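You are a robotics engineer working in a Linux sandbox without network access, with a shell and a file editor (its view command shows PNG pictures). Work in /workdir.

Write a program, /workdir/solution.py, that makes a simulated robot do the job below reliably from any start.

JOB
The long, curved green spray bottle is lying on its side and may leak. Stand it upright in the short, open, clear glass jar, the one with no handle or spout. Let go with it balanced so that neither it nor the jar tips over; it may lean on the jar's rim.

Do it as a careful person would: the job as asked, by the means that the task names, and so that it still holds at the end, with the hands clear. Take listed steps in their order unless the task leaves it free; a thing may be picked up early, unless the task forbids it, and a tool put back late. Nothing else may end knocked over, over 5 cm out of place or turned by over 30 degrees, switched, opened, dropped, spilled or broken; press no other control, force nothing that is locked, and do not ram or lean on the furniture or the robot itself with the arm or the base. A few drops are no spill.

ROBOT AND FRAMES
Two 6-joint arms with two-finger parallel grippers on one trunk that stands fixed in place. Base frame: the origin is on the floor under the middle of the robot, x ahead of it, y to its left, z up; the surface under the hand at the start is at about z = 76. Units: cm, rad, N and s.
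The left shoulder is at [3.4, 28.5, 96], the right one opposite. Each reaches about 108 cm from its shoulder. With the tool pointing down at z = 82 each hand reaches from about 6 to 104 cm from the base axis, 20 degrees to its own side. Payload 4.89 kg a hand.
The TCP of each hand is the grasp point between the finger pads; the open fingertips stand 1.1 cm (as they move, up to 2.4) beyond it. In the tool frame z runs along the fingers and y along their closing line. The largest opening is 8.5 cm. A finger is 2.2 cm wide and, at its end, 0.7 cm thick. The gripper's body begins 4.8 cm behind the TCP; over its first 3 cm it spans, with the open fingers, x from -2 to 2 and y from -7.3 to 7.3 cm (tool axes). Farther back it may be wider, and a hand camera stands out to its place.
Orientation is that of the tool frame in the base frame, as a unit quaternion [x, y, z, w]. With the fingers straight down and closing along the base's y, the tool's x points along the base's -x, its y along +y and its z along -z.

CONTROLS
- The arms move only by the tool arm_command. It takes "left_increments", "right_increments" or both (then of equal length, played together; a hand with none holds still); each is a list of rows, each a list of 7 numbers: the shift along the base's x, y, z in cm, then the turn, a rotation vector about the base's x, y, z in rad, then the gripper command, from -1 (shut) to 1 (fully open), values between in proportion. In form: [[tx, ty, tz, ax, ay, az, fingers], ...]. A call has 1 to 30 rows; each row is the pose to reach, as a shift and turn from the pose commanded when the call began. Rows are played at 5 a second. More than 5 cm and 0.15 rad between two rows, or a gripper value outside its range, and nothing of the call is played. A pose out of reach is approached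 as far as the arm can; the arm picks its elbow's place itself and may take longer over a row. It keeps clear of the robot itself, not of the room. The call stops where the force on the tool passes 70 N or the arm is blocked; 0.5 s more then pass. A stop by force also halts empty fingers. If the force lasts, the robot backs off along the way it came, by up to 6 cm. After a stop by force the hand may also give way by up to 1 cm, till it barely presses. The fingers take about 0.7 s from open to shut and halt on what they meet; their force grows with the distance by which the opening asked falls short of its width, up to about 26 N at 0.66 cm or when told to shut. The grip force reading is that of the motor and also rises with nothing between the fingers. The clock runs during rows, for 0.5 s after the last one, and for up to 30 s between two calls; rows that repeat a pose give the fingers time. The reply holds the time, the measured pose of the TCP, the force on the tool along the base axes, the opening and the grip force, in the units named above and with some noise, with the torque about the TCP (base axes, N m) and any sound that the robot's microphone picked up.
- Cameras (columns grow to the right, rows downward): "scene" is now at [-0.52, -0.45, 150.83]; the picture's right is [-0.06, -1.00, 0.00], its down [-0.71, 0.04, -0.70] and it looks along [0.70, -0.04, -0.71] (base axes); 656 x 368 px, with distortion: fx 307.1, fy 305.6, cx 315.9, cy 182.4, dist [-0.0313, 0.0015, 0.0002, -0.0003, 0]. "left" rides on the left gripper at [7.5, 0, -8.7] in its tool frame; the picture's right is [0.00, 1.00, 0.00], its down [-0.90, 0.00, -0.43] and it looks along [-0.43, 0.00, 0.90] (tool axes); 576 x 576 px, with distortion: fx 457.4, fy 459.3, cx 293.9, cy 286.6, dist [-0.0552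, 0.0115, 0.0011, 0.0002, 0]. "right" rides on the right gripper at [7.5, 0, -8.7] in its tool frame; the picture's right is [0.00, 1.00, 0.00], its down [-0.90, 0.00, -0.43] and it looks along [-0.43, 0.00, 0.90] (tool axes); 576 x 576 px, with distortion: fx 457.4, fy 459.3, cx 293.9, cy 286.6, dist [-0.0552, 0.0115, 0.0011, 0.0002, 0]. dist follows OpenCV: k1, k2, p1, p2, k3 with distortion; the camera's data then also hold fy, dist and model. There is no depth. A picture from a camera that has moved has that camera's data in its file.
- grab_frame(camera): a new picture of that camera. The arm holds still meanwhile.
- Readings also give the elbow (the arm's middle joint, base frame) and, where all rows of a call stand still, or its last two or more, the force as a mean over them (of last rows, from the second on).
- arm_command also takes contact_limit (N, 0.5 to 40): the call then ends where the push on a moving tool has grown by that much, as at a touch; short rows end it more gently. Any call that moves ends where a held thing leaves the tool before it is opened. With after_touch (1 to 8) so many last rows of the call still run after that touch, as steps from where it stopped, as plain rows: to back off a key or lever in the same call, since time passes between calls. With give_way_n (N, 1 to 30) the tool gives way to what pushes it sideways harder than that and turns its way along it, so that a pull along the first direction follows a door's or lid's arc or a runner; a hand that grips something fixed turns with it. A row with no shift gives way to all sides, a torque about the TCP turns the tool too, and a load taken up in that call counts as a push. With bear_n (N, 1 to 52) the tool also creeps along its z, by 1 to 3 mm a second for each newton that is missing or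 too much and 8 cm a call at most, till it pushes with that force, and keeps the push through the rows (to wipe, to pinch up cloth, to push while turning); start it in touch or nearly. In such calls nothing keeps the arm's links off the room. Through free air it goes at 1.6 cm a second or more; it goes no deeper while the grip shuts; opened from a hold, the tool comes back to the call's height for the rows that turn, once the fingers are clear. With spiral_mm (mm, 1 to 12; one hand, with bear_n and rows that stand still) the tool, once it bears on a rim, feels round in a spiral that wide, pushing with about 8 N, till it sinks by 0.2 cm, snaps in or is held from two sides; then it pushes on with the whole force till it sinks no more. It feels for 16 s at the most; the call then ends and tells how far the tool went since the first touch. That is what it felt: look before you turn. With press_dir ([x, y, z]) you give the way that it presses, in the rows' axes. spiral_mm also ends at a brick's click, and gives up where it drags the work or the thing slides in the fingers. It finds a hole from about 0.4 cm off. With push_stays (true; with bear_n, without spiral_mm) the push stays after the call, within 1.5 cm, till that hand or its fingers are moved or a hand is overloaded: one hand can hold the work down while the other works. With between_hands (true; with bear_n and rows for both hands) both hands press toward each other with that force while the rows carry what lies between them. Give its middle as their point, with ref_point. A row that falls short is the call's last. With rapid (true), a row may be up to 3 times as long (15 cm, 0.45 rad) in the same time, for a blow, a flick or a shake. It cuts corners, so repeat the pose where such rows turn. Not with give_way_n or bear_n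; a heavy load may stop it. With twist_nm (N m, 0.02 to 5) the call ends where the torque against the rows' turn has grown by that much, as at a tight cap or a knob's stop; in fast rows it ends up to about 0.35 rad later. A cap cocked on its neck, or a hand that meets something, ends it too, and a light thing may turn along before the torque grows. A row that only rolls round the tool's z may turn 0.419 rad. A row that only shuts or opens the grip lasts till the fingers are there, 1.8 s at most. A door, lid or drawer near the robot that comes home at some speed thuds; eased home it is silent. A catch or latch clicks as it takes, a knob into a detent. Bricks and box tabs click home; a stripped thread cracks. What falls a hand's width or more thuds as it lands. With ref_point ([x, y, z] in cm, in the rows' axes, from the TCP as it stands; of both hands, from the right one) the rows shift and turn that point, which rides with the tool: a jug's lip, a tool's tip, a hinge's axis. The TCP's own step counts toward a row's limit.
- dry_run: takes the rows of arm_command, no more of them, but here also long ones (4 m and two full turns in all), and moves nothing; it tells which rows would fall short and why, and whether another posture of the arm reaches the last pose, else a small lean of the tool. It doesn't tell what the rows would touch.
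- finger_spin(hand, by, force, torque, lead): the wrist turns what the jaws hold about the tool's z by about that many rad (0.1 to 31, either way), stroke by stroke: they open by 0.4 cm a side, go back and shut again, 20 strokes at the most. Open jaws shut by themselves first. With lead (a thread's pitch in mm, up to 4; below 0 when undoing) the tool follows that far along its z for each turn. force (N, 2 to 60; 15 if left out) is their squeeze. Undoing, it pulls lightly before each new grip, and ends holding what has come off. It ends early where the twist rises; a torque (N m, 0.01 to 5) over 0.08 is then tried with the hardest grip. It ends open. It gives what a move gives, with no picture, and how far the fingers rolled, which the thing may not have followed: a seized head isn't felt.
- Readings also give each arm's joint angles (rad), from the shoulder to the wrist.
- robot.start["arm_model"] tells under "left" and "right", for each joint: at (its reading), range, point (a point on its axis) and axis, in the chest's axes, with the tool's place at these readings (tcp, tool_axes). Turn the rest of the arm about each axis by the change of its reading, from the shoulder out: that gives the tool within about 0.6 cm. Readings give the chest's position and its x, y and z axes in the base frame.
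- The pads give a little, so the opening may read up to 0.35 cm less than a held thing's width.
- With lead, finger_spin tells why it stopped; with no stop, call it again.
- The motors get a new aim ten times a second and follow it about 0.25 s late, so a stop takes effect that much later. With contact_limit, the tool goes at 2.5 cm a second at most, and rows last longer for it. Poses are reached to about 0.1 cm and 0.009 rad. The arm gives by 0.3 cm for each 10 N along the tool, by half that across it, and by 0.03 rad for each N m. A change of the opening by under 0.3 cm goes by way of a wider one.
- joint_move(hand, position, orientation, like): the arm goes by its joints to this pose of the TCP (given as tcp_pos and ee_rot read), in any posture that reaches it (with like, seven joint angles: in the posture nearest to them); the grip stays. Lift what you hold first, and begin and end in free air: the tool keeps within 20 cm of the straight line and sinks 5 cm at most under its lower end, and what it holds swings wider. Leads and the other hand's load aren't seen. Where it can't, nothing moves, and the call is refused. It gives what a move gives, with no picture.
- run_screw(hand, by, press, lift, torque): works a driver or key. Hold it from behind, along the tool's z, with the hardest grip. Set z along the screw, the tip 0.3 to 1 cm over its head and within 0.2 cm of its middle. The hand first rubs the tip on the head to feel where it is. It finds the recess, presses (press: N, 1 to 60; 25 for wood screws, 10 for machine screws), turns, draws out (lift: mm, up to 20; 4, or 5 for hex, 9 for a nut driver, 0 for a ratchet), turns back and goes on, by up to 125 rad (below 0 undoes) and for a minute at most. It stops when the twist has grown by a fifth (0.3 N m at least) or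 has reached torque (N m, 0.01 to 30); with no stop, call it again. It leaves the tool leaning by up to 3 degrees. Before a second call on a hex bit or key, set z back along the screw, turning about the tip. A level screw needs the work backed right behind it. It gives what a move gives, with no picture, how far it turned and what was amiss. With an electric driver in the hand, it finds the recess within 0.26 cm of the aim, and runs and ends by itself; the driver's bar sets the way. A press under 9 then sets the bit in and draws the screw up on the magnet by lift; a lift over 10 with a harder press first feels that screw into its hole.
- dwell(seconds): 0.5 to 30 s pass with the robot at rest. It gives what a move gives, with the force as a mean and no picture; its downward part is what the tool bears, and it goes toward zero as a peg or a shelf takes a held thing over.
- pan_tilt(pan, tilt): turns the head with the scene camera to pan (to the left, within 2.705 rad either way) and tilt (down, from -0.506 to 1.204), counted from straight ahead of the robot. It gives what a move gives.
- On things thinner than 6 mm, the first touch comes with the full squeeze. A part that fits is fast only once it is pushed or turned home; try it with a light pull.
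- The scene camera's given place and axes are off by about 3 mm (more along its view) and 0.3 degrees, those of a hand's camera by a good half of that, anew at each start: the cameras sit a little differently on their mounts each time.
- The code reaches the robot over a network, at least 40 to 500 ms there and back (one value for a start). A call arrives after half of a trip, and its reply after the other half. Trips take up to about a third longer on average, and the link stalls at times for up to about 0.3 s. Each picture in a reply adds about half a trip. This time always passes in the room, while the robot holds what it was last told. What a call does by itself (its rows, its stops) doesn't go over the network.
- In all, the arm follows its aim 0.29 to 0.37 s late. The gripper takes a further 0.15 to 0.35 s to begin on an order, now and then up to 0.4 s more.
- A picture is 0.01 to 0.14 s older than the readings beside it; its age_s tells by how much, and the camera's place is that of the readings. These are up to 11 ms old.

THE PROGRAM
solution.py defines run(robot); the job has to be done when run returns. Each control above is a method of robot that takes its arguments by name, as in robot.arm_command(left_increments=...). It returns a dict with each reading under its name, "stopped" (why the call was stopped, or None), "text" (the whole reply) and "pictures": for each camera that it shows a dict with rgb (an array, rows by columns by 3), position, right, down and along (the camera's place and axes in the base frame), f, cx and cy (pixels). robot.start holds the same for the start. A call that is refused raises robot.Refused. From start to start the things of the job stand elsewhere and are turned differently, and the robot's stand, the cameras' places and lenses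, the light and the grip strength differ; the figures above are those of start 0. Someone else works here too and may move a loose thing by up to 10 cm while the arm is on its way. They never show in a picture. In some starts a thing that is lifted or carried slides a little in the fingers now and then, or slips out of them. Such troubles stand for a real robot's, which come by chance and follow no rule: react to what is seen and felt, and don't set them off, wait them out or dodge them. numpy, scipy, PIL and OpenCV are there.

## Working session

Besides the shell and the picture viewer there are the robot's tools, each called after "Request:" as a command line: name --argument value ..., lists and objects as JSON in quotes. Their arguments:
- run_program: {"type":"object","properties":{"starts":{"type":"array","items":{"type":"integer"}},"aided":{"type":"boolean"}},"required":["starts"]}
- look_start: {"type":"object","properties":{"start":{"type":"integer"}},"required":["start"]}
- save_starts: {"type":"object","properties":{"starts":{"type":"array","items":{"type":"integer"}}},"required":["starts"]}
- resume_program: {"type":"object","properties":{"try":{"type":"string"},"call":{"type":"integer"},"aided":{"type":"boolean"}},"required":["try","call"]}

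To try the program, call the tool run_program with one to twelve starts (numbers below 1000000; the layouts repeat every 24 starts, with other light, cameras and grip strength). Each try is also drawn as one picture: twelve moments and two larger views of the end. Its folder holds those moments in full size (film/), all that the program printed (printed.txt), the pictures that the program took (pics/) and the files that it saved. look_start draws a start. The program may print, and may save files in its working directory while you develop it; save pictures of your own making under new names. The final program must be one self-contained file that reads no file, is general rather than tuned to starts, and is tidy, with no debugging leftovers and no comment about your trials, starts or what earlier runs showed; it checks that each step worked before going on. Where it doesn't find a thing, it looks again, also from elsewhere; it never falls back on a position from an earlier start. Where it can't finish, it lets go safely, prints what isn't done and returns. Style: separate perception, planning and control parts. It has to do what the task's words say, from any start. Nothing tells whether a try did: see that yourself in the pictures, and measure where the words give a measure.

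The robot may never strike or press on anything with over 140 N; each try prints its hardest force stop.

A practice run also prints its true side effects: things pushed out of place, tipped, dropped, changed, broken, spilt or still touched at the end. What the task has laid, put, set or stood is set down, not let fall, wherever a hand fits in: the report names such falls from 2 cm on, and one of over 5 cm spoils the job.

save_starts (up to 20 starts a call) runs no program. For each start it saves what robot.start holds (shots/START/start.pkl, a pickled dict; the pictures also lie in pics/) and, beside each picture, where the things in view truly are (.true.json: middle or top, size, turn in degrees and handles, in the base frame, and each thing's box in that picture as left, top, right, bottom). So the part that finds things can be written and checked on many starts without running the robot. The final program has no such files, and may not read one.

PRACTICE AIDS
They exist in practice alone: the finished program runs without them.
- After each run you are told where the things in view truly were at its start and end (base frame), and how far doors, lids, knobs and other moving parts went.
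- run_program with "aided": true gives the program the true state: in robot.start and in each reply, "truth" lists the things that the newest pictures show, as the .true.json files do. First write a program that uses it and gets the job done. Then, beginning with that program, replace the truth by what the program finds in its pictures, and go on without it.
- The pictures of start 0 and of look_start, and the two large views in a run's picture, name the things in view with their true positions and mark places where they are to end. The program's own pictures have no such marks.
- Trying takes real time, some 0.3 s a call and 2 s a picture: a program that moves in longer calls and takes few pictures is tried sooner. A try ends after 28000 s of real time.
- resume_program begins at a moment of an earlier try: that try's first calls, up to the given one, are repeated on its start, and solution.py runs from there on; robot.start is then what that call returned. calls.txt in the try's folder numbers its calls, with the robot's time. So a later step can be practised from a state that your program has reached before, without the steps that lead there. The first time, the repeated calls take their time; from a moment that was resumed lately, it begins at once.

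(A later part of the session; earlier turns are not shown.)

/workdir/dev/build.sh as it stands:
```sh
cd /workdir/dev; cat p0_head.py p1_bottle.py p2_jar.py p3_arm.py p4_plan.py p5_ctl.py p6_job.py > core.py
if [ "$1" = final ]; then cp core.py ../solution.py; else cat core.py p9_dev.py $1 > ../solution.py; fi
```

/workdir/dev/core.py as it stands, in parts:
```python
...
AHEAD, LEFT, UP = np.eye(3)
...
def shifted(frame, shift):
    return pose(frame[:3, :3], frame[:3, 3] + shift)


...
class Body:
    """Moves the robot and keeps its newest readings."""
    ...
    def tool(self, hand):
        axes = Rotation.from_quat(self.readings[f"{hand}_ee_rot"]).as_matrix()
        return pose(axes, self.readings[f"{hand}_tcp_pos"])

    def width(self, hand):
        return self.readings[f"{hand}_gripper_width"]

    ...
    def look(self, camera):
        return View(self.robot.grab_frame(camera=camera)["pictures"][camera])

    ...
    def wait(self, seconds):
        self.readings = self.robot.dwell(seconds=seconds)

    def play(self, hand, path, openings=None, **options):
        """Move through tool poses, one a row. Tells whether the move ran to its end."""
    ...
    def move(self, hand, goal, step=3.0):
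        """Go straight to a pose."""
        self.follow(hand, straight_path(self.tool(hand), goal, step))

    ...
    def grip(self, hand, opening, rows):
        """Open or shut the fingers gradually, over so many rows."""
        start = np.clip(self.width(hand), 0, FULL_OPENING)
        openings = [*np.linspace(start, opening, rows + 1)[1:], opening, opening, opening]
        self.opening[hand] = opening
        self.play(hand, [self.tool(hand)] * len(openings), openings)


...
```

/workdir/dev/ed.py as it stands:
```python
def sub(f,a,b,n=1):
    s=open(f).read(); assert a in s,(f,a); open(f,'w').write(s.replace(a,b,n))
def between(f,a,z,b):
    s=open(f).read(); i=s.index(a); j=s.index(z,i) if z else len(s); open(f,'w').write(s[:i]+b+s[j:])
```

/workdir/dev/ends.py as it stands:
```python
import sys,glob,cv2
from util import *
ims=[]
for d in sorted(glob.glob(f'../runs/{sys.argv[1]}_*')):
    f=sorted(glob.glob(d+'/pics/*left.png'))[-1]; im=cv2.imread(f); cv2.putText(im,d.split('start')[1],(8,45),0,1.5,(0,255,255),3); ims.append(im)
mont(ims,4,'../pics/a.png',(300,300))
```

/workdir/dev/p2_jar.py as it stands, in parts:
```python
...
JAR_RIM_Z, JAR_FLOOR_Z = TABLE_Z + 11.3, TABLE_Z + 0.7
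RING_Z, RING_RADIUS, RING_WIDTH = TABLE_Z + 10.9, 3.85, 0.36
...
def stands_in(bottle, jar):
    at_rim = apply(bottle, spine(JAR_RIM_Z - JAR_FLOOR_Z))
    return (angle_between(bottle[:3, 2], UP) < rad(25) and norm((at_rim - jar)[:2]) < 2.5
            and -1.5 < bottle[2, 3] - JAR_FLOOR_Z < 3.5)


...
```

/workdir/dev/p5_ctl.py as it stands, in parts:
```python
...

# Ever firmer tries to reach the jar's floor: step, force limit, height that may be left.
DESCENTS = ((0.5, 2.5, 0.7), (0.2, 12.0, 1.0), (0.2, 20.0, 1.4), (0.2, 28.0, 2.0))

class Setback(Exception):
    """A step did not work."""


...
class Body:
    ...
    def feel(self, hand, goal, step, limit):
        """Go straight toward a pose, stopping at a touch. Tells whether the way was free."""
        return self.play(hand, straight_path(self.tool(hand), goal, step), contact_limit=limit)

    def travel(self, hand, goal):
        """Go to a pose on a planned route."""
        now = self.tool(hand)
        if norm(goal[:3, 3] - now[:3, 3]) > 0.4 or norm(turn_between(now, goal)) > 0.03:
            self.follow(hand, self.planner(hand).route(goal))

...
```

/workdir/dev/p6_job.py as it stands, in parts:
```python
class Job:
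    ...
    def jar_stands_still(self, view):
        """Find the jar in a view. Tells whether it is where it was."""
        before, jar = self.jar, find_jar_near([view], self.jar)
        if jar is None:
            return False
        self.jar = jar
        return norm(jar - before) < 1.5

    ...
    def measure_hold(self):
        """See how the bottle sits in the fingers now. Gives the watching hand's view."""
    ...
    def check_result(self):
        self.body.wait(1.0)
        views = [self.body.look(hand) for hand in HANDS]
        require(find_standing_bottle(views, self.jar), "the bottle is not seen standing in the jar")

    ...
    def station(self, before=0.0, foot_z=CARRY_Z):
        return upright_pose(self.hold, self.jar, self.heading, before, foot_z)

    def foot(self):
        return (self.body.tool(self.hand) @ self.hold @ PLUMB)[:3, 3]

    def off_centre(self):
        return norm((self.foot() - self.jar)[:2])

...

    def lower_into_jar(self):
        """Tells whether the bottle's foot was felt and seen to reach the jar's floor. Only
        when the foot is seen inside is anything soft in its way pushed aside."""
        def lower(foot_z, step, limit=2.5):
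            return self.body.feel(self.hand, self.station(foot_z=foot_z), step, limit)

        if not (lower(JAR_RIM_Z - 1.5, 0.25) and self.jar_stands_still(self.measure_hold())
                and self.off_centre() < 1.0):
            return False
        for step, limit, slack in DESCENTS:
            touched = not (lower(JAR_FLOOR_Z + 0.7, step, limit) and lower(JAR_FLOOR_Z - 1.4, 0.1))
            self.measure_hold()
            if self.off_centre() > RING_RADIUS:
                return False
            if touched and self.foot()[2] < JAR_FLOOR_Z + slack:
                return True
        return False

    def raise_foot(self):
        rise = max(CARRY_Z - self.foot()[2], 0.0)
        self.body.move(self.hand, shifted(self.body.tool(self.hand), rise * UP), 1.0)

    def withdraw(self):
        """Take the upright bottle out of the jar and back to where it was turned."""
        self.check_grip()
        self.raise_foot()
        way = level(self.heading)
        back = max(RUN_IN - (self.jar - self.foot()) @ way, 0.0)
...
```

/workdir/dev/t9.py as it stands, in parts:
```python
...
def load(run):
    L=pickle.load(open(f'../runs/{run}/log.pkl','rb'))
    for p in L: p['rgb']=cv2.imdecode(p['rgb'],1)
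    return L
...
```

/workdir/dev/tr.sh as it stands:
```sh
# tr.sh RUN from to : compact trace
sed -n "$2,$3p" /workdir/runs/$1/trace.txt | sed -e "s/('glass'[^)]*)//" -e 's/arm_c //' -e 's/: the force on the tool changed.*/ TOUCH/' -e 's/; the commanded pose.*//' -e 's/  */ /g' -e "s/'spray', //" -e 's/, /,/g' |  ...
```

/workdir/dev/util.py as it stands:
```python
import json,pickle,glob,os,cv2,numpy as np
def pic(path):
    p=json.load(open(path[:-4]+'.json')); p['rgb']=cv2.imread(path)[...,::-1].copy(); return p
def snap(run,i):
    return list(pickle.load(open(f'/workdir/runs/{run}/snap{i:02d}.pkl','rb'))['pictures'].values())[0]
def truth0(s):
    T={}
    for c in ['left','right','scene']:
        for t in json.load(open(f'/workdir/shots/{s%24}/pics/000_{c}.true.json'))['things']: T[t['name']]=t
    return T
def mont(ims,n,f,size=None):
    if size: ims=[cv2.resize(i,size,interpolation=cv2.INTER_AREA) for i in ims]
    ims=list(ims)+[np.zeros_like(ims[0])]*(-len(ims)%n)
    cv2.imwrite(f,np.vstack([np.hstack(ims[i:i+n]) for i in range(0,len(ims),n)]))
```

```bash
cd /workdir/dev && head -3 ../runs/023_start140/printed.txt; sh tr.sh 023_start140 1 6;  python - <<'E'
import cv2,glob
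from util import *
ims=[]
fs=sorted(glob.glob('../runs/023_start140/pics/*left.png')); print(len(fs))
fs=fs[-21:]
for i in (0,2,4,6,9,11,13,15):
    f=fs[i]; im=cv2.imread(f)[100:300,170:370]; im=cv2.resize(im,(400,400),interpolation=cv2.INTER_CUBIC); im=(255*(im/255.)**0.6).astype('uint8'); cv2.putText(im,str(i),(8,45),0,1,(0,255,255),2); ims.append(im)
mont(ims,4,'../pics/a.png')
E
```

```text
[100.06  -5.39  96.95] [ 0.9   0.1  -0.42] [ 0.3   2.5   6.6   0.4  -0.05  0.04] [([100.9, -5.5, 94.3], 88.0, 86), ([101.6, -3.3, 81.9], 61.0, 4)]
-0.5 [ 0.2   2.7   5.5   0.44 -0.06  0.03] [ 0.   -0.03  0.28] [([100.9, -5.6, 94.6], 88.0, 86), ([101.6, -3.4, 81.8], 61.0, 4)]
-1 [ 0.8   2.1   2.3   0.41 -0.01  0.  ] [0.   0.   0.89] [([101.0, -5.5, 95.2], 88.0, 86), ([101.6, -3.5, 81.8], 61.0, 3)]
89.0 dwell r 0 [100.06,-5.39,96.95] F [0.3,2.5,6.6] T [0.4,-0.05,0.04] w 2.94 
 pic0 left [ 77.61 19.85 120.58] ([100.9,-5.5,94.3],88.0,86) 
>>> [100.06 -5.39 96.95] [ 0.9 0.1 -0.42] [ 0.3 2.5 6.6 0.4 -0.05 0.04] [([100.9,-5.5,94.3],88.0,86),([101.6,-3.3,81.9],61.0,4)]
90.5 r 2 [100.06,-5.42,97.21] F [-0.2,2.2,5.4] T [0.44,-0.06,0.01] w 2.94 
92.2 dwell r 0 [100.06,-5.42,97.23] F [0.2,2.7,5.5] T [0.44,-0.06,0.03] w 2.94 
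 pic1 left [ 77.62 19.85 120.57] ([100.9,-5.6,94.6],88.0,86) 
21
```

View /workdir/pics/a.png

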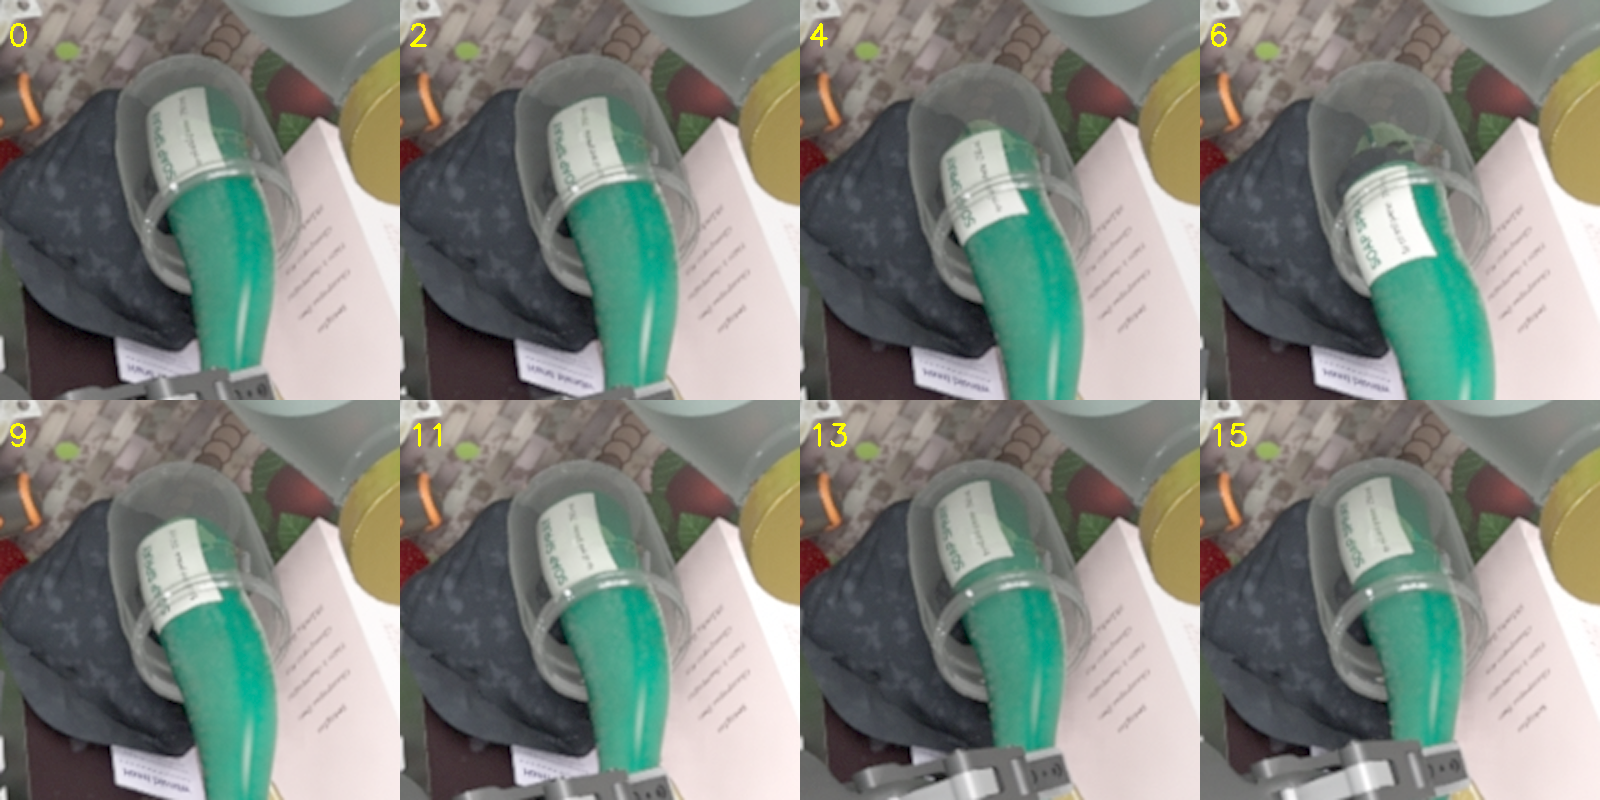

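```bash
cd /workdir/dev && cat > e7.py <<'E'

def _run(robot):
    st = pickle.load(open('/workdir/shots/20/start.pkl','rb')) if 'arm_model' not in robot.start else robot.start
    robot.start = {**st, **robot.start}
    b = Body(robot); b.opening['right'] = 0.0
    def F(t=1.0):
        b.wait(t); return np.r_[b.readings['right_ft_force'], b.readings['right_torque']]
    def tr():
        b.look('left'); return [(t['centre'], t['yaw'], t['tilt']) for t in (robot.T['spray bottle'], robot.T['glass jar'])]
    f = F(); T0 = b.tool('right'); print(T0[:3,3], f, tr())
    for n, rows in ((6, 10), (12, 10), (18, 10), (1, 10)):
        b.play('right', [b.tool('right')] * rows, bear_n=n, press_dir=[0, 0, -1])
        if n == 18: print(b.readings['text'][:700].replace('\n', ' | '), '...', b.readings['text'][-400:].replace('\n', ' | '))
        print(n, b.readings['stopped'], b.readings['right_ft_force'], b.tool('right')[:3,3] - T0[:3,3], F(), b.tool('right')[:3,3] - T0[:3,3], tr())
    b.grip('right', 8.5, 12); print(tr())
    b.move('right', shifted(b.tool('right'), -8*T0[:3,2]), 1.0); b.wait(3); print(tr())
E
sh build.sh e7.py
```

```text
(no output)
```

Request:
resume_program --try "022_start140" --call 35 --aided true

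```text
start 140: the program ran to its end; ended at 110 s after 19 calls; force stops 0; side effects: none; picture: runs/024_start140/film.png
truly, at the start (base frame, cm): spray bottle middle [48.7, 0.9, 77.8], turned 120.0 degrees; glass jar middle [101.6, -3.9, 81.7], turned 61.0 degrees; twist lid middle [94.4, 12.5, 101.3], turned -60.0 degrees; jar lid middle [78.0, 35.0, 76.7], turned -90.0 degrees; long spline bit middle [71.8, -32.2, 77.4], turned -102.0 degrees; spinner handle middle [73.5, -14.4, 77.2], turned 100.0 degrees; long spline bit middle [73.3, -32.5, 77.4], turned -102.0 degrees; spray trigger middle [55.2, -5.7, 77.4], turned to -0.0 degrees (shut 0.0, open 16.0); long hex bit middle [74.8, -32.7, 77.4], turned -102.0 degrees
truly, at the end (base frame, cm): spray bottle middle [100.1, -6.4, 97.4], turned 78.0 degrees; glass jar middle [101.6, -3.8, 81.8], turned 62.0 degrees; spray trigger middle [100.1, -6.7, 106.6], turned to -0.0 degrees (shut 0.0, open 16.0); twist lid middle [94.4, 12.5, 101.3], turned -60.0 degrees; champagne glass box lid middle [115.0, -9.7, 99.6], turned to -0.0 degrees (shut 0.0, open 150.0); blender box lid middle [101.5, -27.8, 105.1], turned to -0.0 degrees (shut 0.0, open 150.0); cloth bag middle [101.6, -9.3, 79.8]; juice bottle middle [94.4, 12.5, 88.8], turned -60.0 degrees; flat screwdriver middle [87.6, -12.0, 77.1], turned 48.0 degrees; instruction leaflet middle [105.6, -14.5, 82.0], its own corners [[102.1, -14.3, 76.0], [103.6, -14.4, 76.0], [103.6, -14.4, 88.0], [102.1, -14.3, 88.0]], 2% lying open; valve housing middle [85.7, -3.5, 79.3], turned -90.0 degrees; blender box middle [102.0, -27.9, 90.5], turned -92.0 degrees; medium spline bit middle [91.6, -16.2, 76.7], turned 157.0 degrees;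 champagne glass box middle [115.4, -9.7, 87.7], turned -91.0 degrees; small ratchet release button middle [85.4, -17.3, 77.5], slid to -0.0 (shut 0.0, open 0.3); tar flake middle [81.8, -10.1, 76.1], turned -90.0 degrees
truly, parts that move: spray trigger turns from 0 (shut) to 16 (open) degrees: -0 at the start, -0 to -0 on the way, -0 at the end; blender box lid turns from 0 (shut) to 150 (open) degrees: -0 at the start, -0 to -0 on the way, -0 at the end; small ratchet reverse lever turns from -25 (shut) to 25 (open) degrees: 25 at the start, 25 to 25 on the way, 25 at the end; big ratchet reverse lever turns from -25 (shut) to 25 (open) degrees: 25 at the start, 25 to 25 on the way, 25 at the end; big ratchet release button slides from 0 (shut) to 3 (open) mm: -0 at the start, -0 to -0 on the way, -0 at the end; champagne glass box lid turns from 0 (shut) to 150 (open) degrees: -0 at the start, -0 to -0 on the way, -0 at the end; small ratchet release button slides from 0 (shut) to 3 (open) mm: -0 at the start, -0 to -0 on the way, -0 at the end
[ 99.98  -5.44 101.68] [0.2  0.1  0.9  0.06 0.04 0.02] [([101.0, -5.8, 98.9], 70.0, 91), ([101.6, -3.9, 81.7], 61.0, 1)]
6 None [-0.2, 1.3, 3.1] [-0.08 -0.01 -0.6 ] [-0.7   1.3   3.5   0.14  0.07  0.02] [-0.05  0.03 -0.6 ] [([101.0, -5.7, 98.4], 71.0, 91), ([101.6, -4.0, 81.7], 61.0, 1)]
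12 None [-0.8, 1.1, 7.5] [-0.13  0.03 -1.54] [-0.9   2.1   7.4   0.25  0.06  0.06] [-0.12  0.03 -1.57] [([100.9, -5.7, 97.4], 71.0, 91), ([101.6, -3.9, 81.7], 61.0, 1)]
time: 89.7 | left_tcp_pos: [84.62, 11.82, 116.27] | left_ee_rot: [0.455, 0.854, -0.017, 0.253] | left_ft_force: [0.2, -0.2, -0.4] | left_mean force: [0.19, -0.05, 0.03] | left_torque: [0.02, -0.02, 0.02] | left_gripper_width: 8.52 | left_finger_force: 0.1 | left_joint angles: [0.15, 0.581, 0.0, 0.958, 2.016, 1.375, -0.782] | left_elbow: [29.19, 37.77, 131.47] | right_tcp_pos: [99.79, -5.32, 98.93] | right_ee_rot: [0.121, 0.837, 0.136, 0.515] | right_ft_force: [-0.4, 2.7, 11.2] | right_mean force: [-1.4, 1.59, 11.71] | right_torque: [0.51, -0.1, 0.1] | right_gripper_width: 2.78 | right_finger_force: 18.5 | right_joint angles: [0.274, 1.105, 0.0, 0.85, 3.074, 1.716, 0.471] | right_elbow: [42.37, -30.87, 114.96] | right joints allo ... .71] | right_torque: [0.51, -0.1, 0.1] | right_gripper_width: 2.78 | right_finger_force: 18.5 | right_joint angles: [0.274, 1.105, 0.0, 0.85, 3.074, 1.716, 0.471] | right_elbow: [42.37, -30.87, 114.96] | right joints allow a turn about the tool's z of: [2.443, -3.491] | chest position: [-0.04, 0.01, 95.98] | chest axes: [[1.0, 0.0, 0.0003], [0.0, 1.0, -0.0001], [-0.0003, 0.0001, 1.0]] | head pan, tilt: [0.0, 0.852]
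18 None [-0.4, 2.7, 11.2] [-0.19  0.12 -2.75] [-1.4   3.   10.7   0.5  -0.06  0.1 ] [-0.18  0.1  -2.77] [([100.8, -5.6, 96.2], 75.0, 90), ([101.7, -3.8, 81.7], 62.0, 1)]
1 None [0.3, 2.6, 2.9] [-0.09  0.05 -1.78] [-1.    2.3   3.2   0.49  0.02  0.06] [-0.09  0.05 -1.76] [([100.9, -5.6, 97.2], 80.0, 89), ([101.6, -3.9, 81.7], 62.0, 2)]
[([100.1, -6.4, 97.4], 78.0, 90), ([101.6, -3.8, 81.8], 62.0, 2)]
[([100.1, -6.4, 97.4], 78.0, 90), ([101.6, -3.8, 81.8], 62.0, 2)]
```

```bash
cd /workdir/dev && cat > e7.py <<'E'

def _run(robot):
    st = pickle.load(open('/workdir/shots/20/start.pkl','rb')) if 'arm_model' not in robot.start else robot.start
    robot.start = {**st, **robot.start}
    b = Body(robot); b.opening['right'] = 0.0
    def tr():
        b.look('left'); return [(t['centre'], t['yaw'], t['tilt']) for t in (robot.T['spray bottle'], robot.T['glass jar'])]
    b.wait(1); T0 = b.tool('right'); print(T0[:3,3], tr())
    for n in (25, 1):
        for _ in range(6):
            z = b.tool('right')[2,3]
            b.play('right', [b.tool('right')] * 15, bear_n=n, press_dir=[0, 0, -1])
            print(n, b.readings['stopped'], b.readings['right_ft_force'], b.width('right'), b.tool('right')[:3,3] - T0[:3,3], tr())
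            if abs(b.tool('right')[2,3] - z) < 0.12: break
    b.grip('right', 8.5, 12); print(tr())
    b.move('right', shifted(b.tool('right'), -8*T0[:3,2]), 1.0)
    for _ in range(3):
        b.wait(10); print(tr())
E
sh build.sh e7.py
```

```text
(no output)
```

Request:
resume_program --try "022_start140" --call 35 --aided true

```text
start 140: the program ran to its end; ended at 142 s after 23 calls; force stops 0; side effects: none; picture: runs/025_start140/film.png
truly, at the start (base frame, cm): spray bottle middle [48.7, 0.9, 77.8], turned 120.0 degrees; glass jar middle [101.6, -3.9, 81.7], turned 61.0 degrees; twist lid middle [94.4, 12.5, 101.3], turned -60.0 degrees; jar lid middle [78.0, 35.0, 76.7], turned -90.0 degrees; long spline bit middle [71.8, -32.2, 77.4], turned -102.0 degrees; spinner handle middle [73.5, -14.4, 77.2], turned 100.0 degrees; long spline bit middle [73.3, -32.5, 77.4], turned -102.0 degrees; spray trigger middle [55.2, -5.7, 77.4], turned to -0.0 degrees (shut 0.0, open 16.0); long hex bit middle [74.8, -32.7, 77.4], turned -102.0 degrees
truly, at the end (base frame, cm): spray bottle middle [100.9, -4.7, 93.5], turned 84.0 degrees; glass jar middle [101.6, -3.1, 81.8], turned 67.0 degrees; spray trigger middle [101.3, -4.4, 102.7], turned to -0.0 degrees (shut 0.0, open 16.0); twist lid middle [94.4, 12.5, 101.3], turned -60.0 degrees; cloth bag middle [101.9, -9.1, 80.2]; flat screwdriver middle [87.6, -12.0, 77.1], turned 48.0 degrees; valve housing middle [85.7, -3.5, 79.3], turned -90.0 degrees; champagne glass box lid middle [115.0, -9.7, 99.6], turned to -0.0 degrees (shut 0.0, open 150.0); instruction leaflet middle [105.6, -14.5, 82.0], its own corners [[102.1, -14.3, 76.0], [103.6, -14.4, 76.0], [103.6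, -14.4, 88.0], [102.1, -14.3, 88.0]], 2% lying open; juice bottle middle [94.4, 12.5, 88.8], turned -60.0 degrees; blender box lid middle [101.5, -27.8, 105.1], turned to -0.0 degrees (shut 0.0, open 150.0); medium spline bit middle [91.6, -16.2, 76.7], turned 157.0 degrees; small ratchet release button middle [85.4, -17.3, 77.5], slid to -0.0 (shut 0.0, open 0.3); tar flake middle [81.8, -10.1, 76.1], turned -90.0 degrees; blender box middle [102.0, -27.9, 90.5], turned -92.0 degrees; small socket middle [81.7, -13.1, 76.6], turned 100.0 degrees
truly, parts that move: spray trigger turns from 0 (shut) to 16 (open) degrees: -0 at the start, -0 to -0 on the way, -0 at the end; champagne glass box lid turns from 0 (shut) to 150 (open) degrees: -0 at the start, -0 to -0 on the way, -0 at the end; blender box lid turns from 0 (shut) to 150 (open) degrees: -0 at the start, -0 to -0 on the way, -0 at the end; small ratchet release button slides from 0 (shut) to 3 (open) mm: -0 at the start, -0 to -0 on the way, -0 at the end
[ 99.98  -5.44 101.68] [([101.0, -5.8, 98.9], 70.0, 91), ([101.6, -3.9, 81.7], 61.0, 1)]
25 None [0.1, 3.1, 8.2] 2.92 [-0.16  0.12 -3.98] [([100.8, -5.5, 94.9], 84.0, 88), ([101.6, -3.7, 81.8], 61.0, 3)]
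25 None [-0.2, 3.0, 17.0] 2.97 [-0.15  0.06 -6.27] [([100.8, -5.6, 93.0], 82.0, 88), ([101.6, -3.6, 81.7], 63.0, 1)]
25 None [0.5, 0.2, 22.5] 2.97 [-0.09  0.02 -6.86] [([100.8, -5.9, 92.9], 83.0, 88), ([101.6, -3.5, 81.7], 64.0, 1)]
25 None [-0.6, -0.2, 24.8] 3.0 [-0.12  0.01 -6.95] [([100.8, -5.9, 92.9], 83.0, 88), ([101.6, -3.5, 81.7], 64.0, 1)]
1 None [-0.5, 2.9, -0.2] 3.0 [-0.05  0.02 -6.51] [([100.9, -5.9, 93.3], 86.0, 87), ([101.5, -3.6, 81.9], 67.0, 3)]
1 None [-0.4, 0.7, 0.2] 3.0 [-0.02  0.02 -6.42] [([100.9, -5.9, 93.4], 86.0, 87), ([101.5, -3.6, 81.9], 67.0, 3)]
[([100.9, -4.7, 93.5], 84.0, 88), ([101.6, -3.1, 81.8], 67.0, 2)]
[([100.9, -4.7, 93.5], 84.0, 88), ([101.6, -3.1, 81.8], 67.0, 2)]
[([100.9, -4.7, 93.5], 84.0, 88), ([101.6, -3.1, 81.8], 67.0, 2)]
[([100.9, -4.7, 93.5], 84.0, 88), ([101.6, -3.1, 81.8], 67.0, 2)]
```

```bash
cd /workdir/dev && grep -h "find_standing_bottle c" ../runs/*/trace.txt | sed -e 's/.* z \[/[/' -e 's/ERR.*//' -e 's/  */ /g' | awk '{print}' | python -c "
import sys,re,numpy as np
R=np.array([[float(x) for x in re.findall(r'-?\d+\.\d*',l)][:6] for l in sys.stdin]);print(len(R));print(np.sort(R[:,5]-76.7).round(1));print(np.sort(np.degrees(np.arcsin(np.hypot(R[:,0],R[:,1])))).round())"; cat ed.py; cat sm.py; python ends.py 022
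```

```text
36
[-0.9 -0.8 -0.8 -0.8 -0.8 -0.7 -0.7 -0.7 -0.6 -0.6 -0.6 -0.6 -0.6 -0.6
 -0.6 -0.6 -0.5 -0.5 -0.5 -0.5 -0.5 -0.5 -0.5 -0.4 -0.4 -0.4 -0.4 -0.3
 -0.3 -0.3 -0.3  0.1  0.2  0.3  0.3  0.5]
[ 1.  1.  1.  1.  1.  1.  1.  1.  1.  1.  1.  1.  1.  1.  1.  1.  1.  2.
  2.  2.  2.  2.  2.  2.  3.  3.  3.  5.  5.  5.  7. 12. 12. 12. 13. 13.]
def sub(f,a,b,n=1):
    s=open(f).read(); assert a in s,(f,a); open(f,'w').write(s.replace(a,b,n))
def between(f,a,z,b):
    s=open(f).read(); i=s.index(a); j=s.index(z,i) if z else len(s); open(f,'w').write(s[:i]+b+s[j:])
# sm.py PREFIX : one-line summary of each logged run
import sys,glob,re,pickle
for f in sorted(glob.glob(f'/workdir/runs/{sys.argv[1]}*/trace.txt')):
    t=open(f).read().split('\n'); L=pickle.load(open(f[:-9]+'log.pkl','rb'))
    seq=lambda n:[x for p in L for x in p['truth'] or [] if x['name']==n]
    B,J=seq('spray bottle'),seq('glass jar')
    rings=[re.findall(r'\] (-?\d\.\d\d)',l)[:2] for l in t if 'find_rings' in l]
    pin=[re.search(r'pinch \[(.*)\] tilt (.*)',l) for l in t if 'find_held' in l and 'None' not in l]
    st=[l for l in t if 'find_standing' in l][-1]
    print(f.split('/')[3],'rings',' '.join('/'.join(x[2:] for x in r) for r in rings[:8]),'| pinch',' '.join(f"{float(m[1].split()[2]):.1f}@{float(m[2]):.0f}" for m in pin[:9]),'| end',(B[-1]['tilt'],J[-1]['tilt']) if B else '',re.sub(r' +',' ',re.sub(r'.*(z \[.*?\]).*(sup \[.*?\]).*',r'\1 \2',st)))
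```

View /workdir/pics/a.png

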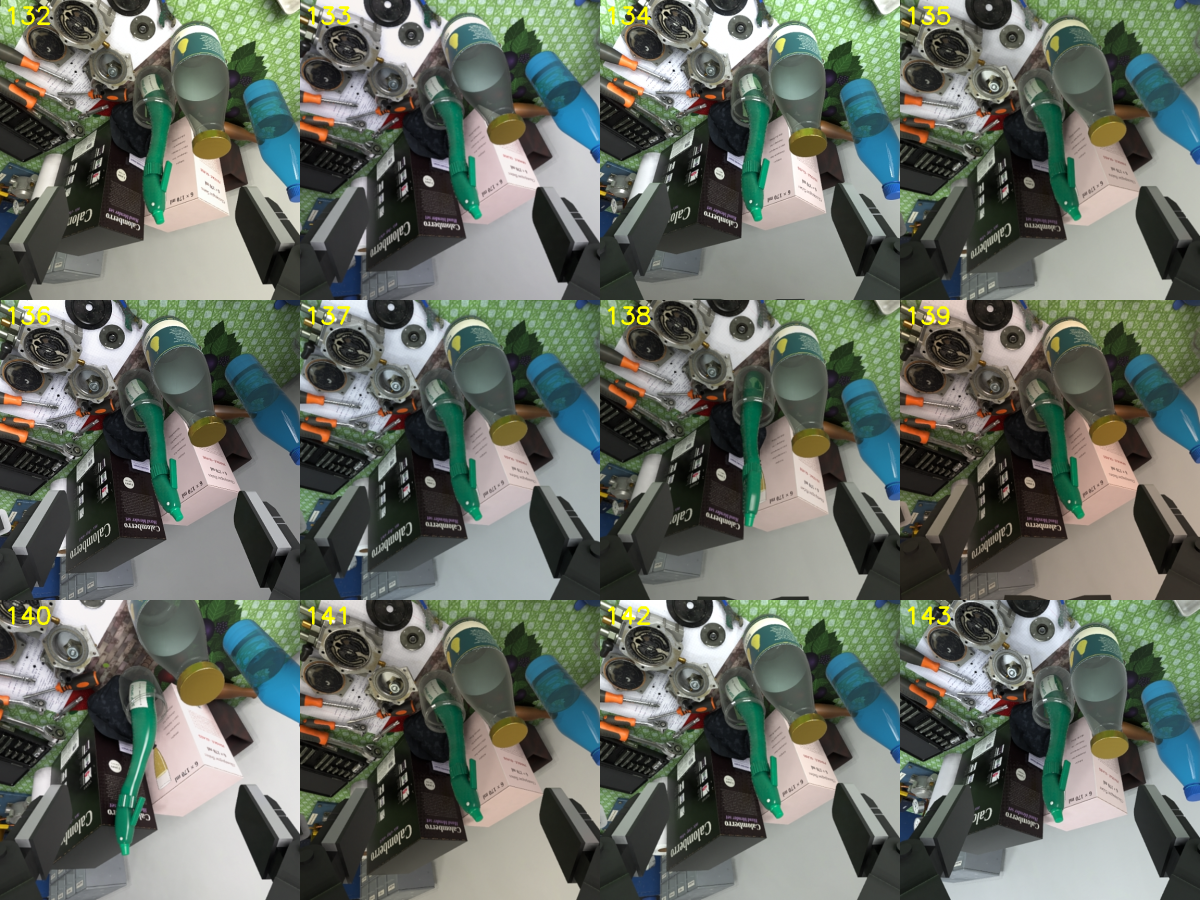

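```bash
cd /workdir/dev && python - <<'E'
from ed import *
between('p5_ctl.py','# Ever firmer tries','\n\nclass Setback','''# Downward forces on the bottle: a touch, ever firmer pushes, and one under which it just rests.
TOUCH, PUSHES, RESTING = 2.5, (14.0, 22.0, 26.0), 1.0
''')
sub('p5_ctl.py','''    def travel(self, hand, goal):''','''    def bear_down(self, hand, force):
        """Let the tool creep up or down until it stands still, pressing down with this force."""
        for _ in range(6):
            tool = self.tool(hand)
            ran = self.play(hand, [tool] * 15, bear_n=force, press_dir=(-UP).tolist())
            if not ran or abs(self.tool(hand)[2, 3] - tool[2, 3]) < 0.15:
                return

    def travel(self, hand, goal):''')
between('p6_job.py','    def lower_into_jar','    def raise_foot','''    def lower_into_jar(self):
        """Tells whether the bottle is felt and seen to rest on the jar's floor. Only while its
        foot is seen inside is it pushed past anything soft. Each push is eased off again
        before the look, so that it shows if the bottle springs back."""
        def lower(foot_z, step):
            return self.body.feel(self.hand, self.station(foot_z=foot_z), step, TOUCH)

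        def seated():
            self.measure_hold()
            return self.off_centre() < RING_RADIUS and self.foot()[2] < JAR_FLOOR_Z + 0.8

        if not (lower(JAR_RIM_Z - 1.5, 0.25) and self.jar_stands_still(self.measure_hold())
                and self.off_centre() < 1.0):
            return False
        touched = not (lower(JAR_FLOOR_Z + 0.7, 0.5) and lower(JAR_FLOOR_Z - 1.4, 0.1))
        if seated() and touched:
            return True
        for push in PUSHES:
            if self.off_centre() > RING_RADIUS:
                break
            self.body.bear_down(self.hand, push)
            self.body.bear_down(self.hand, RESTING)
            if seated():
                return True
        return False

''')
sub('p6_job.py','self.body.wait(1.0)','self.body.wait(4.0)')
sub('p2_jar.py','JAR_FLOOR_Z < 3.5)','JAR_FLOOR_Z < 1.8)')
E
sh build.sh; grep -n "DESCENTS" *.py | grep -v final_v1
```

```text
(no output)
```

Request:
run_program --starts '[140,44,68,92,26]' --aided true

```text
start 140: the program ran to its end; ended at 231 s after 88 calls; force stops 0; side effects: none; picture: runs/026_start140/film.png
truly, at the start (base frame, cm): spray bottle middle [48.7, 0.9, 77.8], turned 120.0 degrees; glass jar middle [101.6, -3.9, 81.7], turned 61.0 degrees; twist lid middle [94.4, 12.5, 101.3], turned -60.0 degrees; jar lid middle [78.0, 35.0, 76.7], turned -90.0 degrees; long spline bit middle [71.8, -32.2, 77.4], turned -102.0 degrees; spinner handle middle [73.5, -14.4, 77.2], turned 100.0 degrees; long spline bit middle [73.3, -32.5, 77.4], turned -102.0 degrees; spray trigger middle [55.2, -5.7, 77.4], turned to -0.0 degrees (shut 0.0, open 16.0); long hex bit middle [74.8, -32.7, 77.4], turned -102.0 degrees
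truly, at the end (base frame, cm): spray bottle middle [98.8, -5.2, 93.5], turned 64.0 degrees; glass jar middle [100.9, -3.3, 81.7], turned 74.0 degrees; twist lid middle [94.4, 12.5, 101.3], turned -60.0 degrees; spray trigger middle [98.7, -5.4, 102.7], turned to -0.0 degrees (shut 0.0, open 16.0); blender box lid middle [101.5, -27.8, 105.1], turned to -0.0 degrees (shut 0.0, open 150.0); juice bottle middle [94.4, 12.5, 88.8], turned -60.0 degrees; valve housing middle [85.7, -3.5, 79.3], turned -90.0 degrees; reducer body middle [74.7, 1.2, 78.3], turned -90.0 degrees; worn sealing ring middle [74.2, -7.8, 76.9], turned -90.0 degrees; reducer cover middle [74.6, -7.9, 76.6], turned -90.0 degrees; tar flake middle [80.0, -8.8, 76.1], turned -90.0 degrees; small socket middle [81.7, -13.1, 76.6], turned 100.0 degrees; water bottle cap middle [115.2, 16.4, 102.3], turned -90.0 degrees; tar flake middle [81.8, -10.1, 76.1], turned -90.0 degrees; sheet of squared paper middle [80.2, -3.4, 76.0], its own corners [[69.9, 13.1, 76.0], [69.9, -19.9, 76.0], [90.5, -19.9, 76.0], [90.5, 13.1, 76.0]], 100% lying open; flat screwdriver middle [87.6, -12.0, 77.1], turned 48.0 degrees
truly, parts that move: spray trigger turns from 0 (shut) to 16 (open) degrees: -0 at the start, -0 to -0 on the way, -0 at the end; blender box lid turns from 0 (shut) to 150 (open) degrees: -0 at the start, -0 to -0 on the way, -0 at the end; small ratchet reverse lever turns from -25 (shut) to 25 (open) degrees: 25 at the start, 25 to 25 on the way, 25 at the end; small ratchet release button slides from 0 (shut) to 3 (open) mm: -0 at the start, -0 to -0 on the way, -0 at the end; big ratchet reverse lever turns from -25 (shut) to 25 (open) degrees: 25 at the start, 25 to 25 on the way, 25 at the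 end; champagne glass box lid turns from 0 (shut) to 150 (open) degrees: -0 at the start, -0 to -0 on the way, -0 at the end
Setback: the right arm was stopped in row 8 (right hand): the held thing left the tool; the commanded pose is now the measured one
Done: the bottle stands in the jar.

start 44: the program ran to its end; ended at 202 s after 81 calls; force stops 0; side effects: none; picture: runs/026_start44/film.png
truly, at the start (base frame, cm): spray bottle middle [48.7, 0.9, 77.8], turned 120.0 degrees; glass jar middle [101.6, -3.9, 81.7], turned 61.0 degrees; twist lid middle [94.4, 12.5, 101.3], turned -60.0 degrees; jar lid middle [78.0, 35.0, 76.7], turned -90.0 degrees; spray trigger middle [55.2, -5.7, 77.4], turned to -0.0 degrees (shut 0.0, open 16.0); spinner handle middle [73.5, -14.4, 77.2], turned 100.0 degrees; blue-striped spanner middle [80.8, 15.1, 76.3], turned -90.0 degrees; long spline bit middle [71.8, -32.2, 77.4], turned -102.0 degrees; worn diaphragm middle [79.7, 10.1, 76.1], turned -90.0 degrees; long spline bit middle [73.3, -32.5, 77.4], turned -102.0 degrees; juice bottle middle [94.4, 12.5, 88.8], turned -60.0 degrees
truly, at the end (base frame, cm): spray bottle middle [100.5, -4.7, 93.9], turned 93.0 degrees; glass jar middle [101.1, -3.4, 81.9], turned 70.0 degrees; twist lid middle [94.4, 12.5, 101.3], turned -60.0 degrees; spray trigger middle [100.9, -4.1, 103.1], turned to -0.0 degrees (shut 0.0, open 16.0); blender box lid middle [101.5, -27.8, 105.1], turned to -0.0 degrees (shut 0.0, open 150.0); juice bottle middle [94.4, 12.5, 88.8], turned -60.0 degrees; valve housing middle [85.7, -3.5, 79.3], turned -90.0 degrees; reducer body middle [74.7, 1.2, 78.3], turned -90.0 degrees; worn sealing ring middle [74.2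, -7.8, 76.9], turned -90.0 degrees; water bottle cap middle [115.2, 16.4, 102.3], turned -90.0 degrees; reducer cover middle [74.6, -7.9, 76.6], turned -90.0 degrees; small socket middle [81.7, -13.1, 76.6], turned 100.0 degrees; tar flake middle [81.8, -10.1, 76.1], turned -90.0 degrees; sheet of squared paper middle [80.2, -3.4, 76.0], its own corners [[69.9, 13.1, 76.0], [69.9, -19.9, 76.0], [90.5, -19.9, 76.0], [90.5, 13.1, 76.0]], 100% lying open; spinner handle middle [73.5, -14.4, 77.2], turned 100.0 degrees; small ratchet reverse lever middle [83.8, -17.6, 77.4], turned to 25.0 degrees (shut -25.0, open 25.0)
truly, parts that move: spray trigger turns from 0 (shut) to 16 (open) degrees: -0 at the start, -0 to -0 on the way, -0 at the end; blender box lid turns from 0 (shut) to 150 (open) degrees: -0 at the start, -0 to -0 on the way, -0 at the end; small ratchet reverse lever turns from -25 (shut) to 25 (open) degrees: 25 at the start, 25 to 25 on the way, 25 at the end; small ratchet release button slides from 0 (shut) to 3 (open) mm: -0 at the start, -0 to -0 on the way, -0 at the end; big ratchet reverse lever turns from -25 (shut) to 25 (open) degrees: 25 at the start, 25 to 25 on the way, 25 at the end; champagne glass box lid turns from 0 (shut) to 150 (open) degrees: -0 at the start, -0 to -0 on the way, -0 at the end
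Setback: the right arm was stopped in row 9 (right hand): the held thing left the tool; the commanded pose is now the measured one
Done: the bottle stands in the jar.

start 68: the program ran to its end; ended at 120 s after 54 calls; force stops 0; side effects: none; picture: runs/026_start68/film.png
truly, at the start (base frame, cm): spray bottle middle [48.7, 0.9, 77.8], turned 120.0 degrees; glass jar middle [101.6, -3.9, 81.7], turned 61.0 degrees; jar lid middle [78.0, 35.0, 76.7], turned -90.0 degrees; spray trigger middle [55.2, -5.7, 77.4], turned to -0.0 degrees (shut 0.0, open 16.0); spinner handle middle [73.5, -14.4, 77.2], turned 100.0 degrees; twist lid middle [94.4, 12.5, 101.3], turned -60.0 degrees; worn sealing ring middle [74.2, -7.8, 76.9], turned -90.0 degrees; long spline bit middle [71.8, -32.2, 77.4], turned -102.0 degrees; reducer cover middle [74.6, -7.9, 76.6], turned -90.0 degrees; long spline bit middle [73.3, -32.5, 77.4], turned -102.0 degrees; small ratchet middle [79.9, -19.6, 77.1], turned -164.0 degrees; long hex bit middle [74.8, -32.7, 77.4], turned -102.0 degrees; big ratchet middle [81.3, -24.4, 77.8], turned 177.0 degrees; long hex bit middle [76.4, -33.1, 77.4], turned -102.0 degrees; blue-striped spanner middle [80.8, 15.1, 76.3], turned -90.0 degrees; reducer body middle [74.7, 1.2, 78.3], turned -90.0 degrees
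truly, at the end (base frame, cm): spray bottle middle [101.4, -5.4, 93.7], turned 101.0 degrees; glass jar middle [101.4, -3.8, 81.8], turned 69.0 degrees; twist lid middle [94.4, 12.5, 101.3], turned -60.0 degrees; spray trigger middle [101.9, -5.0, 102.9], turned to -0.0 degrees (shut 0.0, open 16.0); blender box lid middle [101.5, -27.8, 105.1], turned to -0.0 degrees (shut 0.0, open 150.0); juice bottle middle [94.4, 12.5, 88.8], turned -60.0 degrees; valve housing middle [85.7, -3.5, 79.3], turned -90.0 degrees; reducer body middle [74.7, 1.2, 78.3], turned -90.0 degrees; worn sealing ring middle [74.2, -7.8, 76.9], turned -90.0 degrees; water bottle cap middle [115.2, 16.4, 102.3], turned -90.0 degrees; reducer cover middle [74.6, -7.9, 76.6], turned -90.0 degrees; tar flake middle [80.0, -8.8, 76.1], turned -90.0 degrees; small socket middle [81.7, -13.1, 76.6], turned 100.0 degrees; tar flake middle [81.8, -10.1, 76.1], turned -90.0 degrees; sheet of squared paper middle [80.2, -3.4, 76.0], its own corners [[69.9, 13.1, 76.0], [69.9, -19.9, 76.0], [90.5, -19.9, 76.0], [90.5, 13.1, 76.0]], 100% lying open; small ratchet reverse lever middle [83.8, -17.6, 77.4], turned to 25.0 degrees (shut -25.0, open 25.0)
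truly, parts that move: spray trigger turns from 0 (shut) to 16 (open) degrees: -0 at the start, -0 to -0 on the way, -0 at the end; blender box lid turns from 0 (shut) to 150 (open) degrees: -0 at the start, -0 to -0 on the way, -0 at the end; small ratchet reverse lever turns from -25 (shut) to 25 (open) degrees: 25 at the start, 25 to 25 on the way, 25 at the end; small ratchet release button slides from 0 (shut) to 3 (open) mm: -0 at the start, -0 to -0 on the way, -0 at the end; big ratchet reverse lever turns from -25 (shut) to 25 (open) degrees: 25 at the start, 25 to 25 on the way, 25 at the end; champagne glass box lid turns from 0 (shut) to 150 (open) degrees: -0 at the start, -0 to -0 on the way, -0 at the end
Done: the bottle stands in the jar.

start 92: the program ran to its end; ended at 161 s after 62 calls; force stops 0; side effects: none; picture: runs/026_start92/film.png
truly, at the start (base frame, cm): spray bottle middle [48.7, 0.9, 77.8], turned 120.0 degrees; glass jar middle [101.6, -3.9, 81.7], turned 61.0 degrees; long spline bit middle [71.8, -32.2, 77.4], turned -102.0 degrees; long spline bit middle [73.3, -32.5, 77.4], turned -102.0 degrees; long hex bit middle [74.8, -32.7, 77.4], turned -102.0 degrees; long hex bit middle [76.4, -33.1, 77.4], turned -102.0 degrees; long star bit middle [80.1, -33.9, 77.4], turned -102.0 degrees; blender box lid middle [101.5, -27.8, 105.1], turned to -0.0 degrees (shut 0.0, open 150.0); big ratchet middle [81.3, -24.4, 77.8], turned 177.0 degrees; long star bit middle [81.7, -34.2, 77.4], turned -102.0 degrees; spinner handle middle [73.5, -14.4, 77.2], turned 100.0 degrees; bit case middle [80.6, -33.4, 77.0], turned -102.0 degrees; bit case lid middle [78.1, -44.8, 77.2], turned to 180.0 degrees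 (shut 0.0, open 180.0); bit case catch middle [75.6, -50.5, 78.5], turned to -0.0 degrees (shut 0.0, open 25.0); short hex bit middle [83.1, -36.9, 77.4], turned -102.0 degrees; small ratchet middle [79.9, -19.6, 77.1], turned -164.0 degrees
truly, at the end (base frame, cm): spray bottle middle [101.3, -5.2, 93.6], turned 91.0 degrees; glass jar middle [101.6, -4.1, 81.9], turned 61.0 degrees; twist lid middle [94.4, 12.5, 101.3], turned -60.0 degrees; spray trigger middle [101.5, -4.6, 102.8], turned to -0.0 degrees (shut 0.0, open 16.0); blender box lid middle [101.5, -27.8, 105.1], turned to -0.0 degrees (shut 0.0, open 150.0); juice bottle middle [94.4, 12.5, 88.8], turned -60.0 degrees; valve housing middle [85.7, -3.5, 79.3], turned -90.0 degrees; worn sealing ring middle [74.2, -7.8, 76.9], turned -90.0 degrees; reducer body middle [74.7, 1.2, 78.3], turned -90.0 degrees; reducer cover middle [74.6, -7.9, 76.6], turned -90.0 degrees; tar flake middle [80.0, -8.8, 76.1], turned -90.0 degrees; small socket middle [81.7, -13.1, 76.6], turned 100.0 degrees; tar flake middle [81.8, -10.1, 76.1], turned -90.0 degrees; sheet of squared paper middle [80.2, -3.4, 76.0], its own corners [[69.9, 13.1, 76.0], [69.9, -19.9, 76.0], [90.5, -19.9, 76.0], [90.5, 13.1, 76.0]], 100% lying open; spinner handle middle [73.5, -14.4, 77.2], turned 100.0 degrees; small ratchet reverse lever middle [83.8, -17.6, 77.4], turned to 25.0 degrees (shut -25.0, open 25.0)
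truly, parts that move: blender box lid turns from 0 (shut) to 150 (open) degrees: -0 at the start, -0 to -0 on the way, -0 at the end; bit case lid turns from 0 (shut) to 180 (open) degrees: 180 at the start, 180 to 180 on the way, 180 at the end; bit case catch turns from 0 (shut) to 25 (open) degrees: -0 at the start, -0 to -0 on the way, -0 at the end; small ratchet reverse lever turns from -25 (shut) to 25 (open) degrees: 25 at the start, 25 to 25 on the way, 25 at the end; small ratchet release button slides from 0 (shut) to 3 (open) mm: -0 at the start, -0 to -0 on the way, -0 at the end; big ratchet reverse lever turns from -25 (shut) to 25 (open) degrees: 25 at the start, 25 to 25 on the way, 25 at the end; spray trigger turns from 0 (shut) to 16 (open) degrees: -0 at the start, -0 to -0 on the way, -0 at the end; champagne glass box lid turns from 0 (shut) to 150 (open) degrees: -0 at the start, -0 to -0 on the way, -0 at the end
Done: the bottle stands in the jar.

start 26: the program ran to its end; ended at 107 s after 49 calls; force stops 0; side effects: none; picture: runs/026_start26/film.png
truly, at the start (base frame, cm): spray bottle middle [46.6, 10.2, 77.8], turned 179.0 degrees; glass jar middle [97.2, -7.9, 81.7], turned -19.0 degrees; spinner handle middle [68.5, -19.4, 77.2], turned 100.0 degrees; worn sealing ring middle [69.2, -12.8, 76.9], turned -90.0 degrees; reducer cover middle [69.6, -12.9, 76.6], turned -90.0 degrees; spray trigger middle [55.5, 12.4, 77.4], turned to -0.0 degrees (shut 0.0, open 16.0); small ratchet middle [74.9, -24.6, 77.1], turned -164.0 degrees; reducer body middle [69.7, -3.8, 78.3], turned -90.0 degrees; small socket middle [76.7, -18.1, 76.6], turned 100.0 degrees; big ratchet middle [76.3, -29.4, 77.8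], turned 177.0 degrees; small ratchet reverse lever middle [78.8, -22.6, 77.4], turned to 25.0 degrees (shut -25.0, open 25.0); tar flake middle [76.8, -15.1, 76.1], turned -90.0 degrees; small ratchet release button middle [80.4, -22.3, 77.5], slid to -0.0 (shut 0.0, open 0.3); sheet of squared paper middle [75.2, -8.4, 76.0], its own corners [[64.9, 8.1, 76.0], [64.9, -24.9, 76.0], [85.5, -24.9, 76.0], [85.5, 8.1, 76.0]], 100% lying open; long spline bit middle [66.8, -37.2, 77.4], turned -102.0 degrees; blender box lid middle [96.5, -32.8, 105.1], turned to -0.0 degrees (shut 0.0, open 150.0)
truly, at the end (base frame, cm): spray bottle middle [97.2, -10.0, 93.0], turned 96.0 degrees; glass jar middle [97.1, -8.3, 81.7], turned -19.0 degrees; twist lid middle [89.4, 7.5, 101.3], turned -60.0 degrees; spray trigger middle [97.6, -9.9, 102.2], turned to -0.0 degrees (shut 0.0, open 16.0); blender box lid middle [96.5, -32.8, 105.1], turned to -0.0 degrees (shut 0.0, open 150.0); juice bottle middle [89.4, 7.5, 88.8], turned -60.0 degrees; valve housing middle [80.7, -8.5, 79.3], turned -90.0 degrees; reducer body middle [69.7, -3.8, 78.3], turned -90.0 degrees; water bottle cap middle [110.2, 11.4, 102.3], turned -90.0 degrees; worn sealing ring middle [69.2, -12.8, 76.9], turned -90.0 degrees; tar flake middle [75.0, -13.8, 76.1], turned -90.0 degrees; reducer cover middle [69.6, -12.9, 76.6], turned -90.0 degrees; small socket middle [76.7, -18.1, 76.6], turned 100.0 degrees; tar flake middle [76.8, -15.1, 76.1], turned -90.0 degrees; sheet of squared paper middle [75.2, -8.4, 76.0], its own corners [[64.9, 8.1, 76.0], [64.9, -24.9, 76.0], [85.5, -24.9, 76.0], [85.5, 8.1, 76.0]], 100% lying open; flat screwdriver middle [82.6, -17.0, 77.1], turned 48.0 degrees
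truly, parts that move: spray trigger turns from 0 (shut) to 16 (open) degrees: -0 at the start, -0 to -0 on the way, -0 at the end; small ratchet reverse lever turns from -25 (shut) to 25 (open) degrees: 25 at the start, 25 to 25 on the way, 25 at the end; small ratchet release button slides from 0 (shut) to 3 (open) mm: -0 at the start, -0 to -0 on the way, -0 at the end; blender box lid turns from 0 (shut) to 150 (open) degrees: -0 at the start, -0 to -0 on the way, -0 at the end; champagne glass box lid turns from 0 (shut) to 150 (open) degrees: -0 at the start, -0 to -0 on the way, -0 at the end
Done: the bottle stands in the jar.
```

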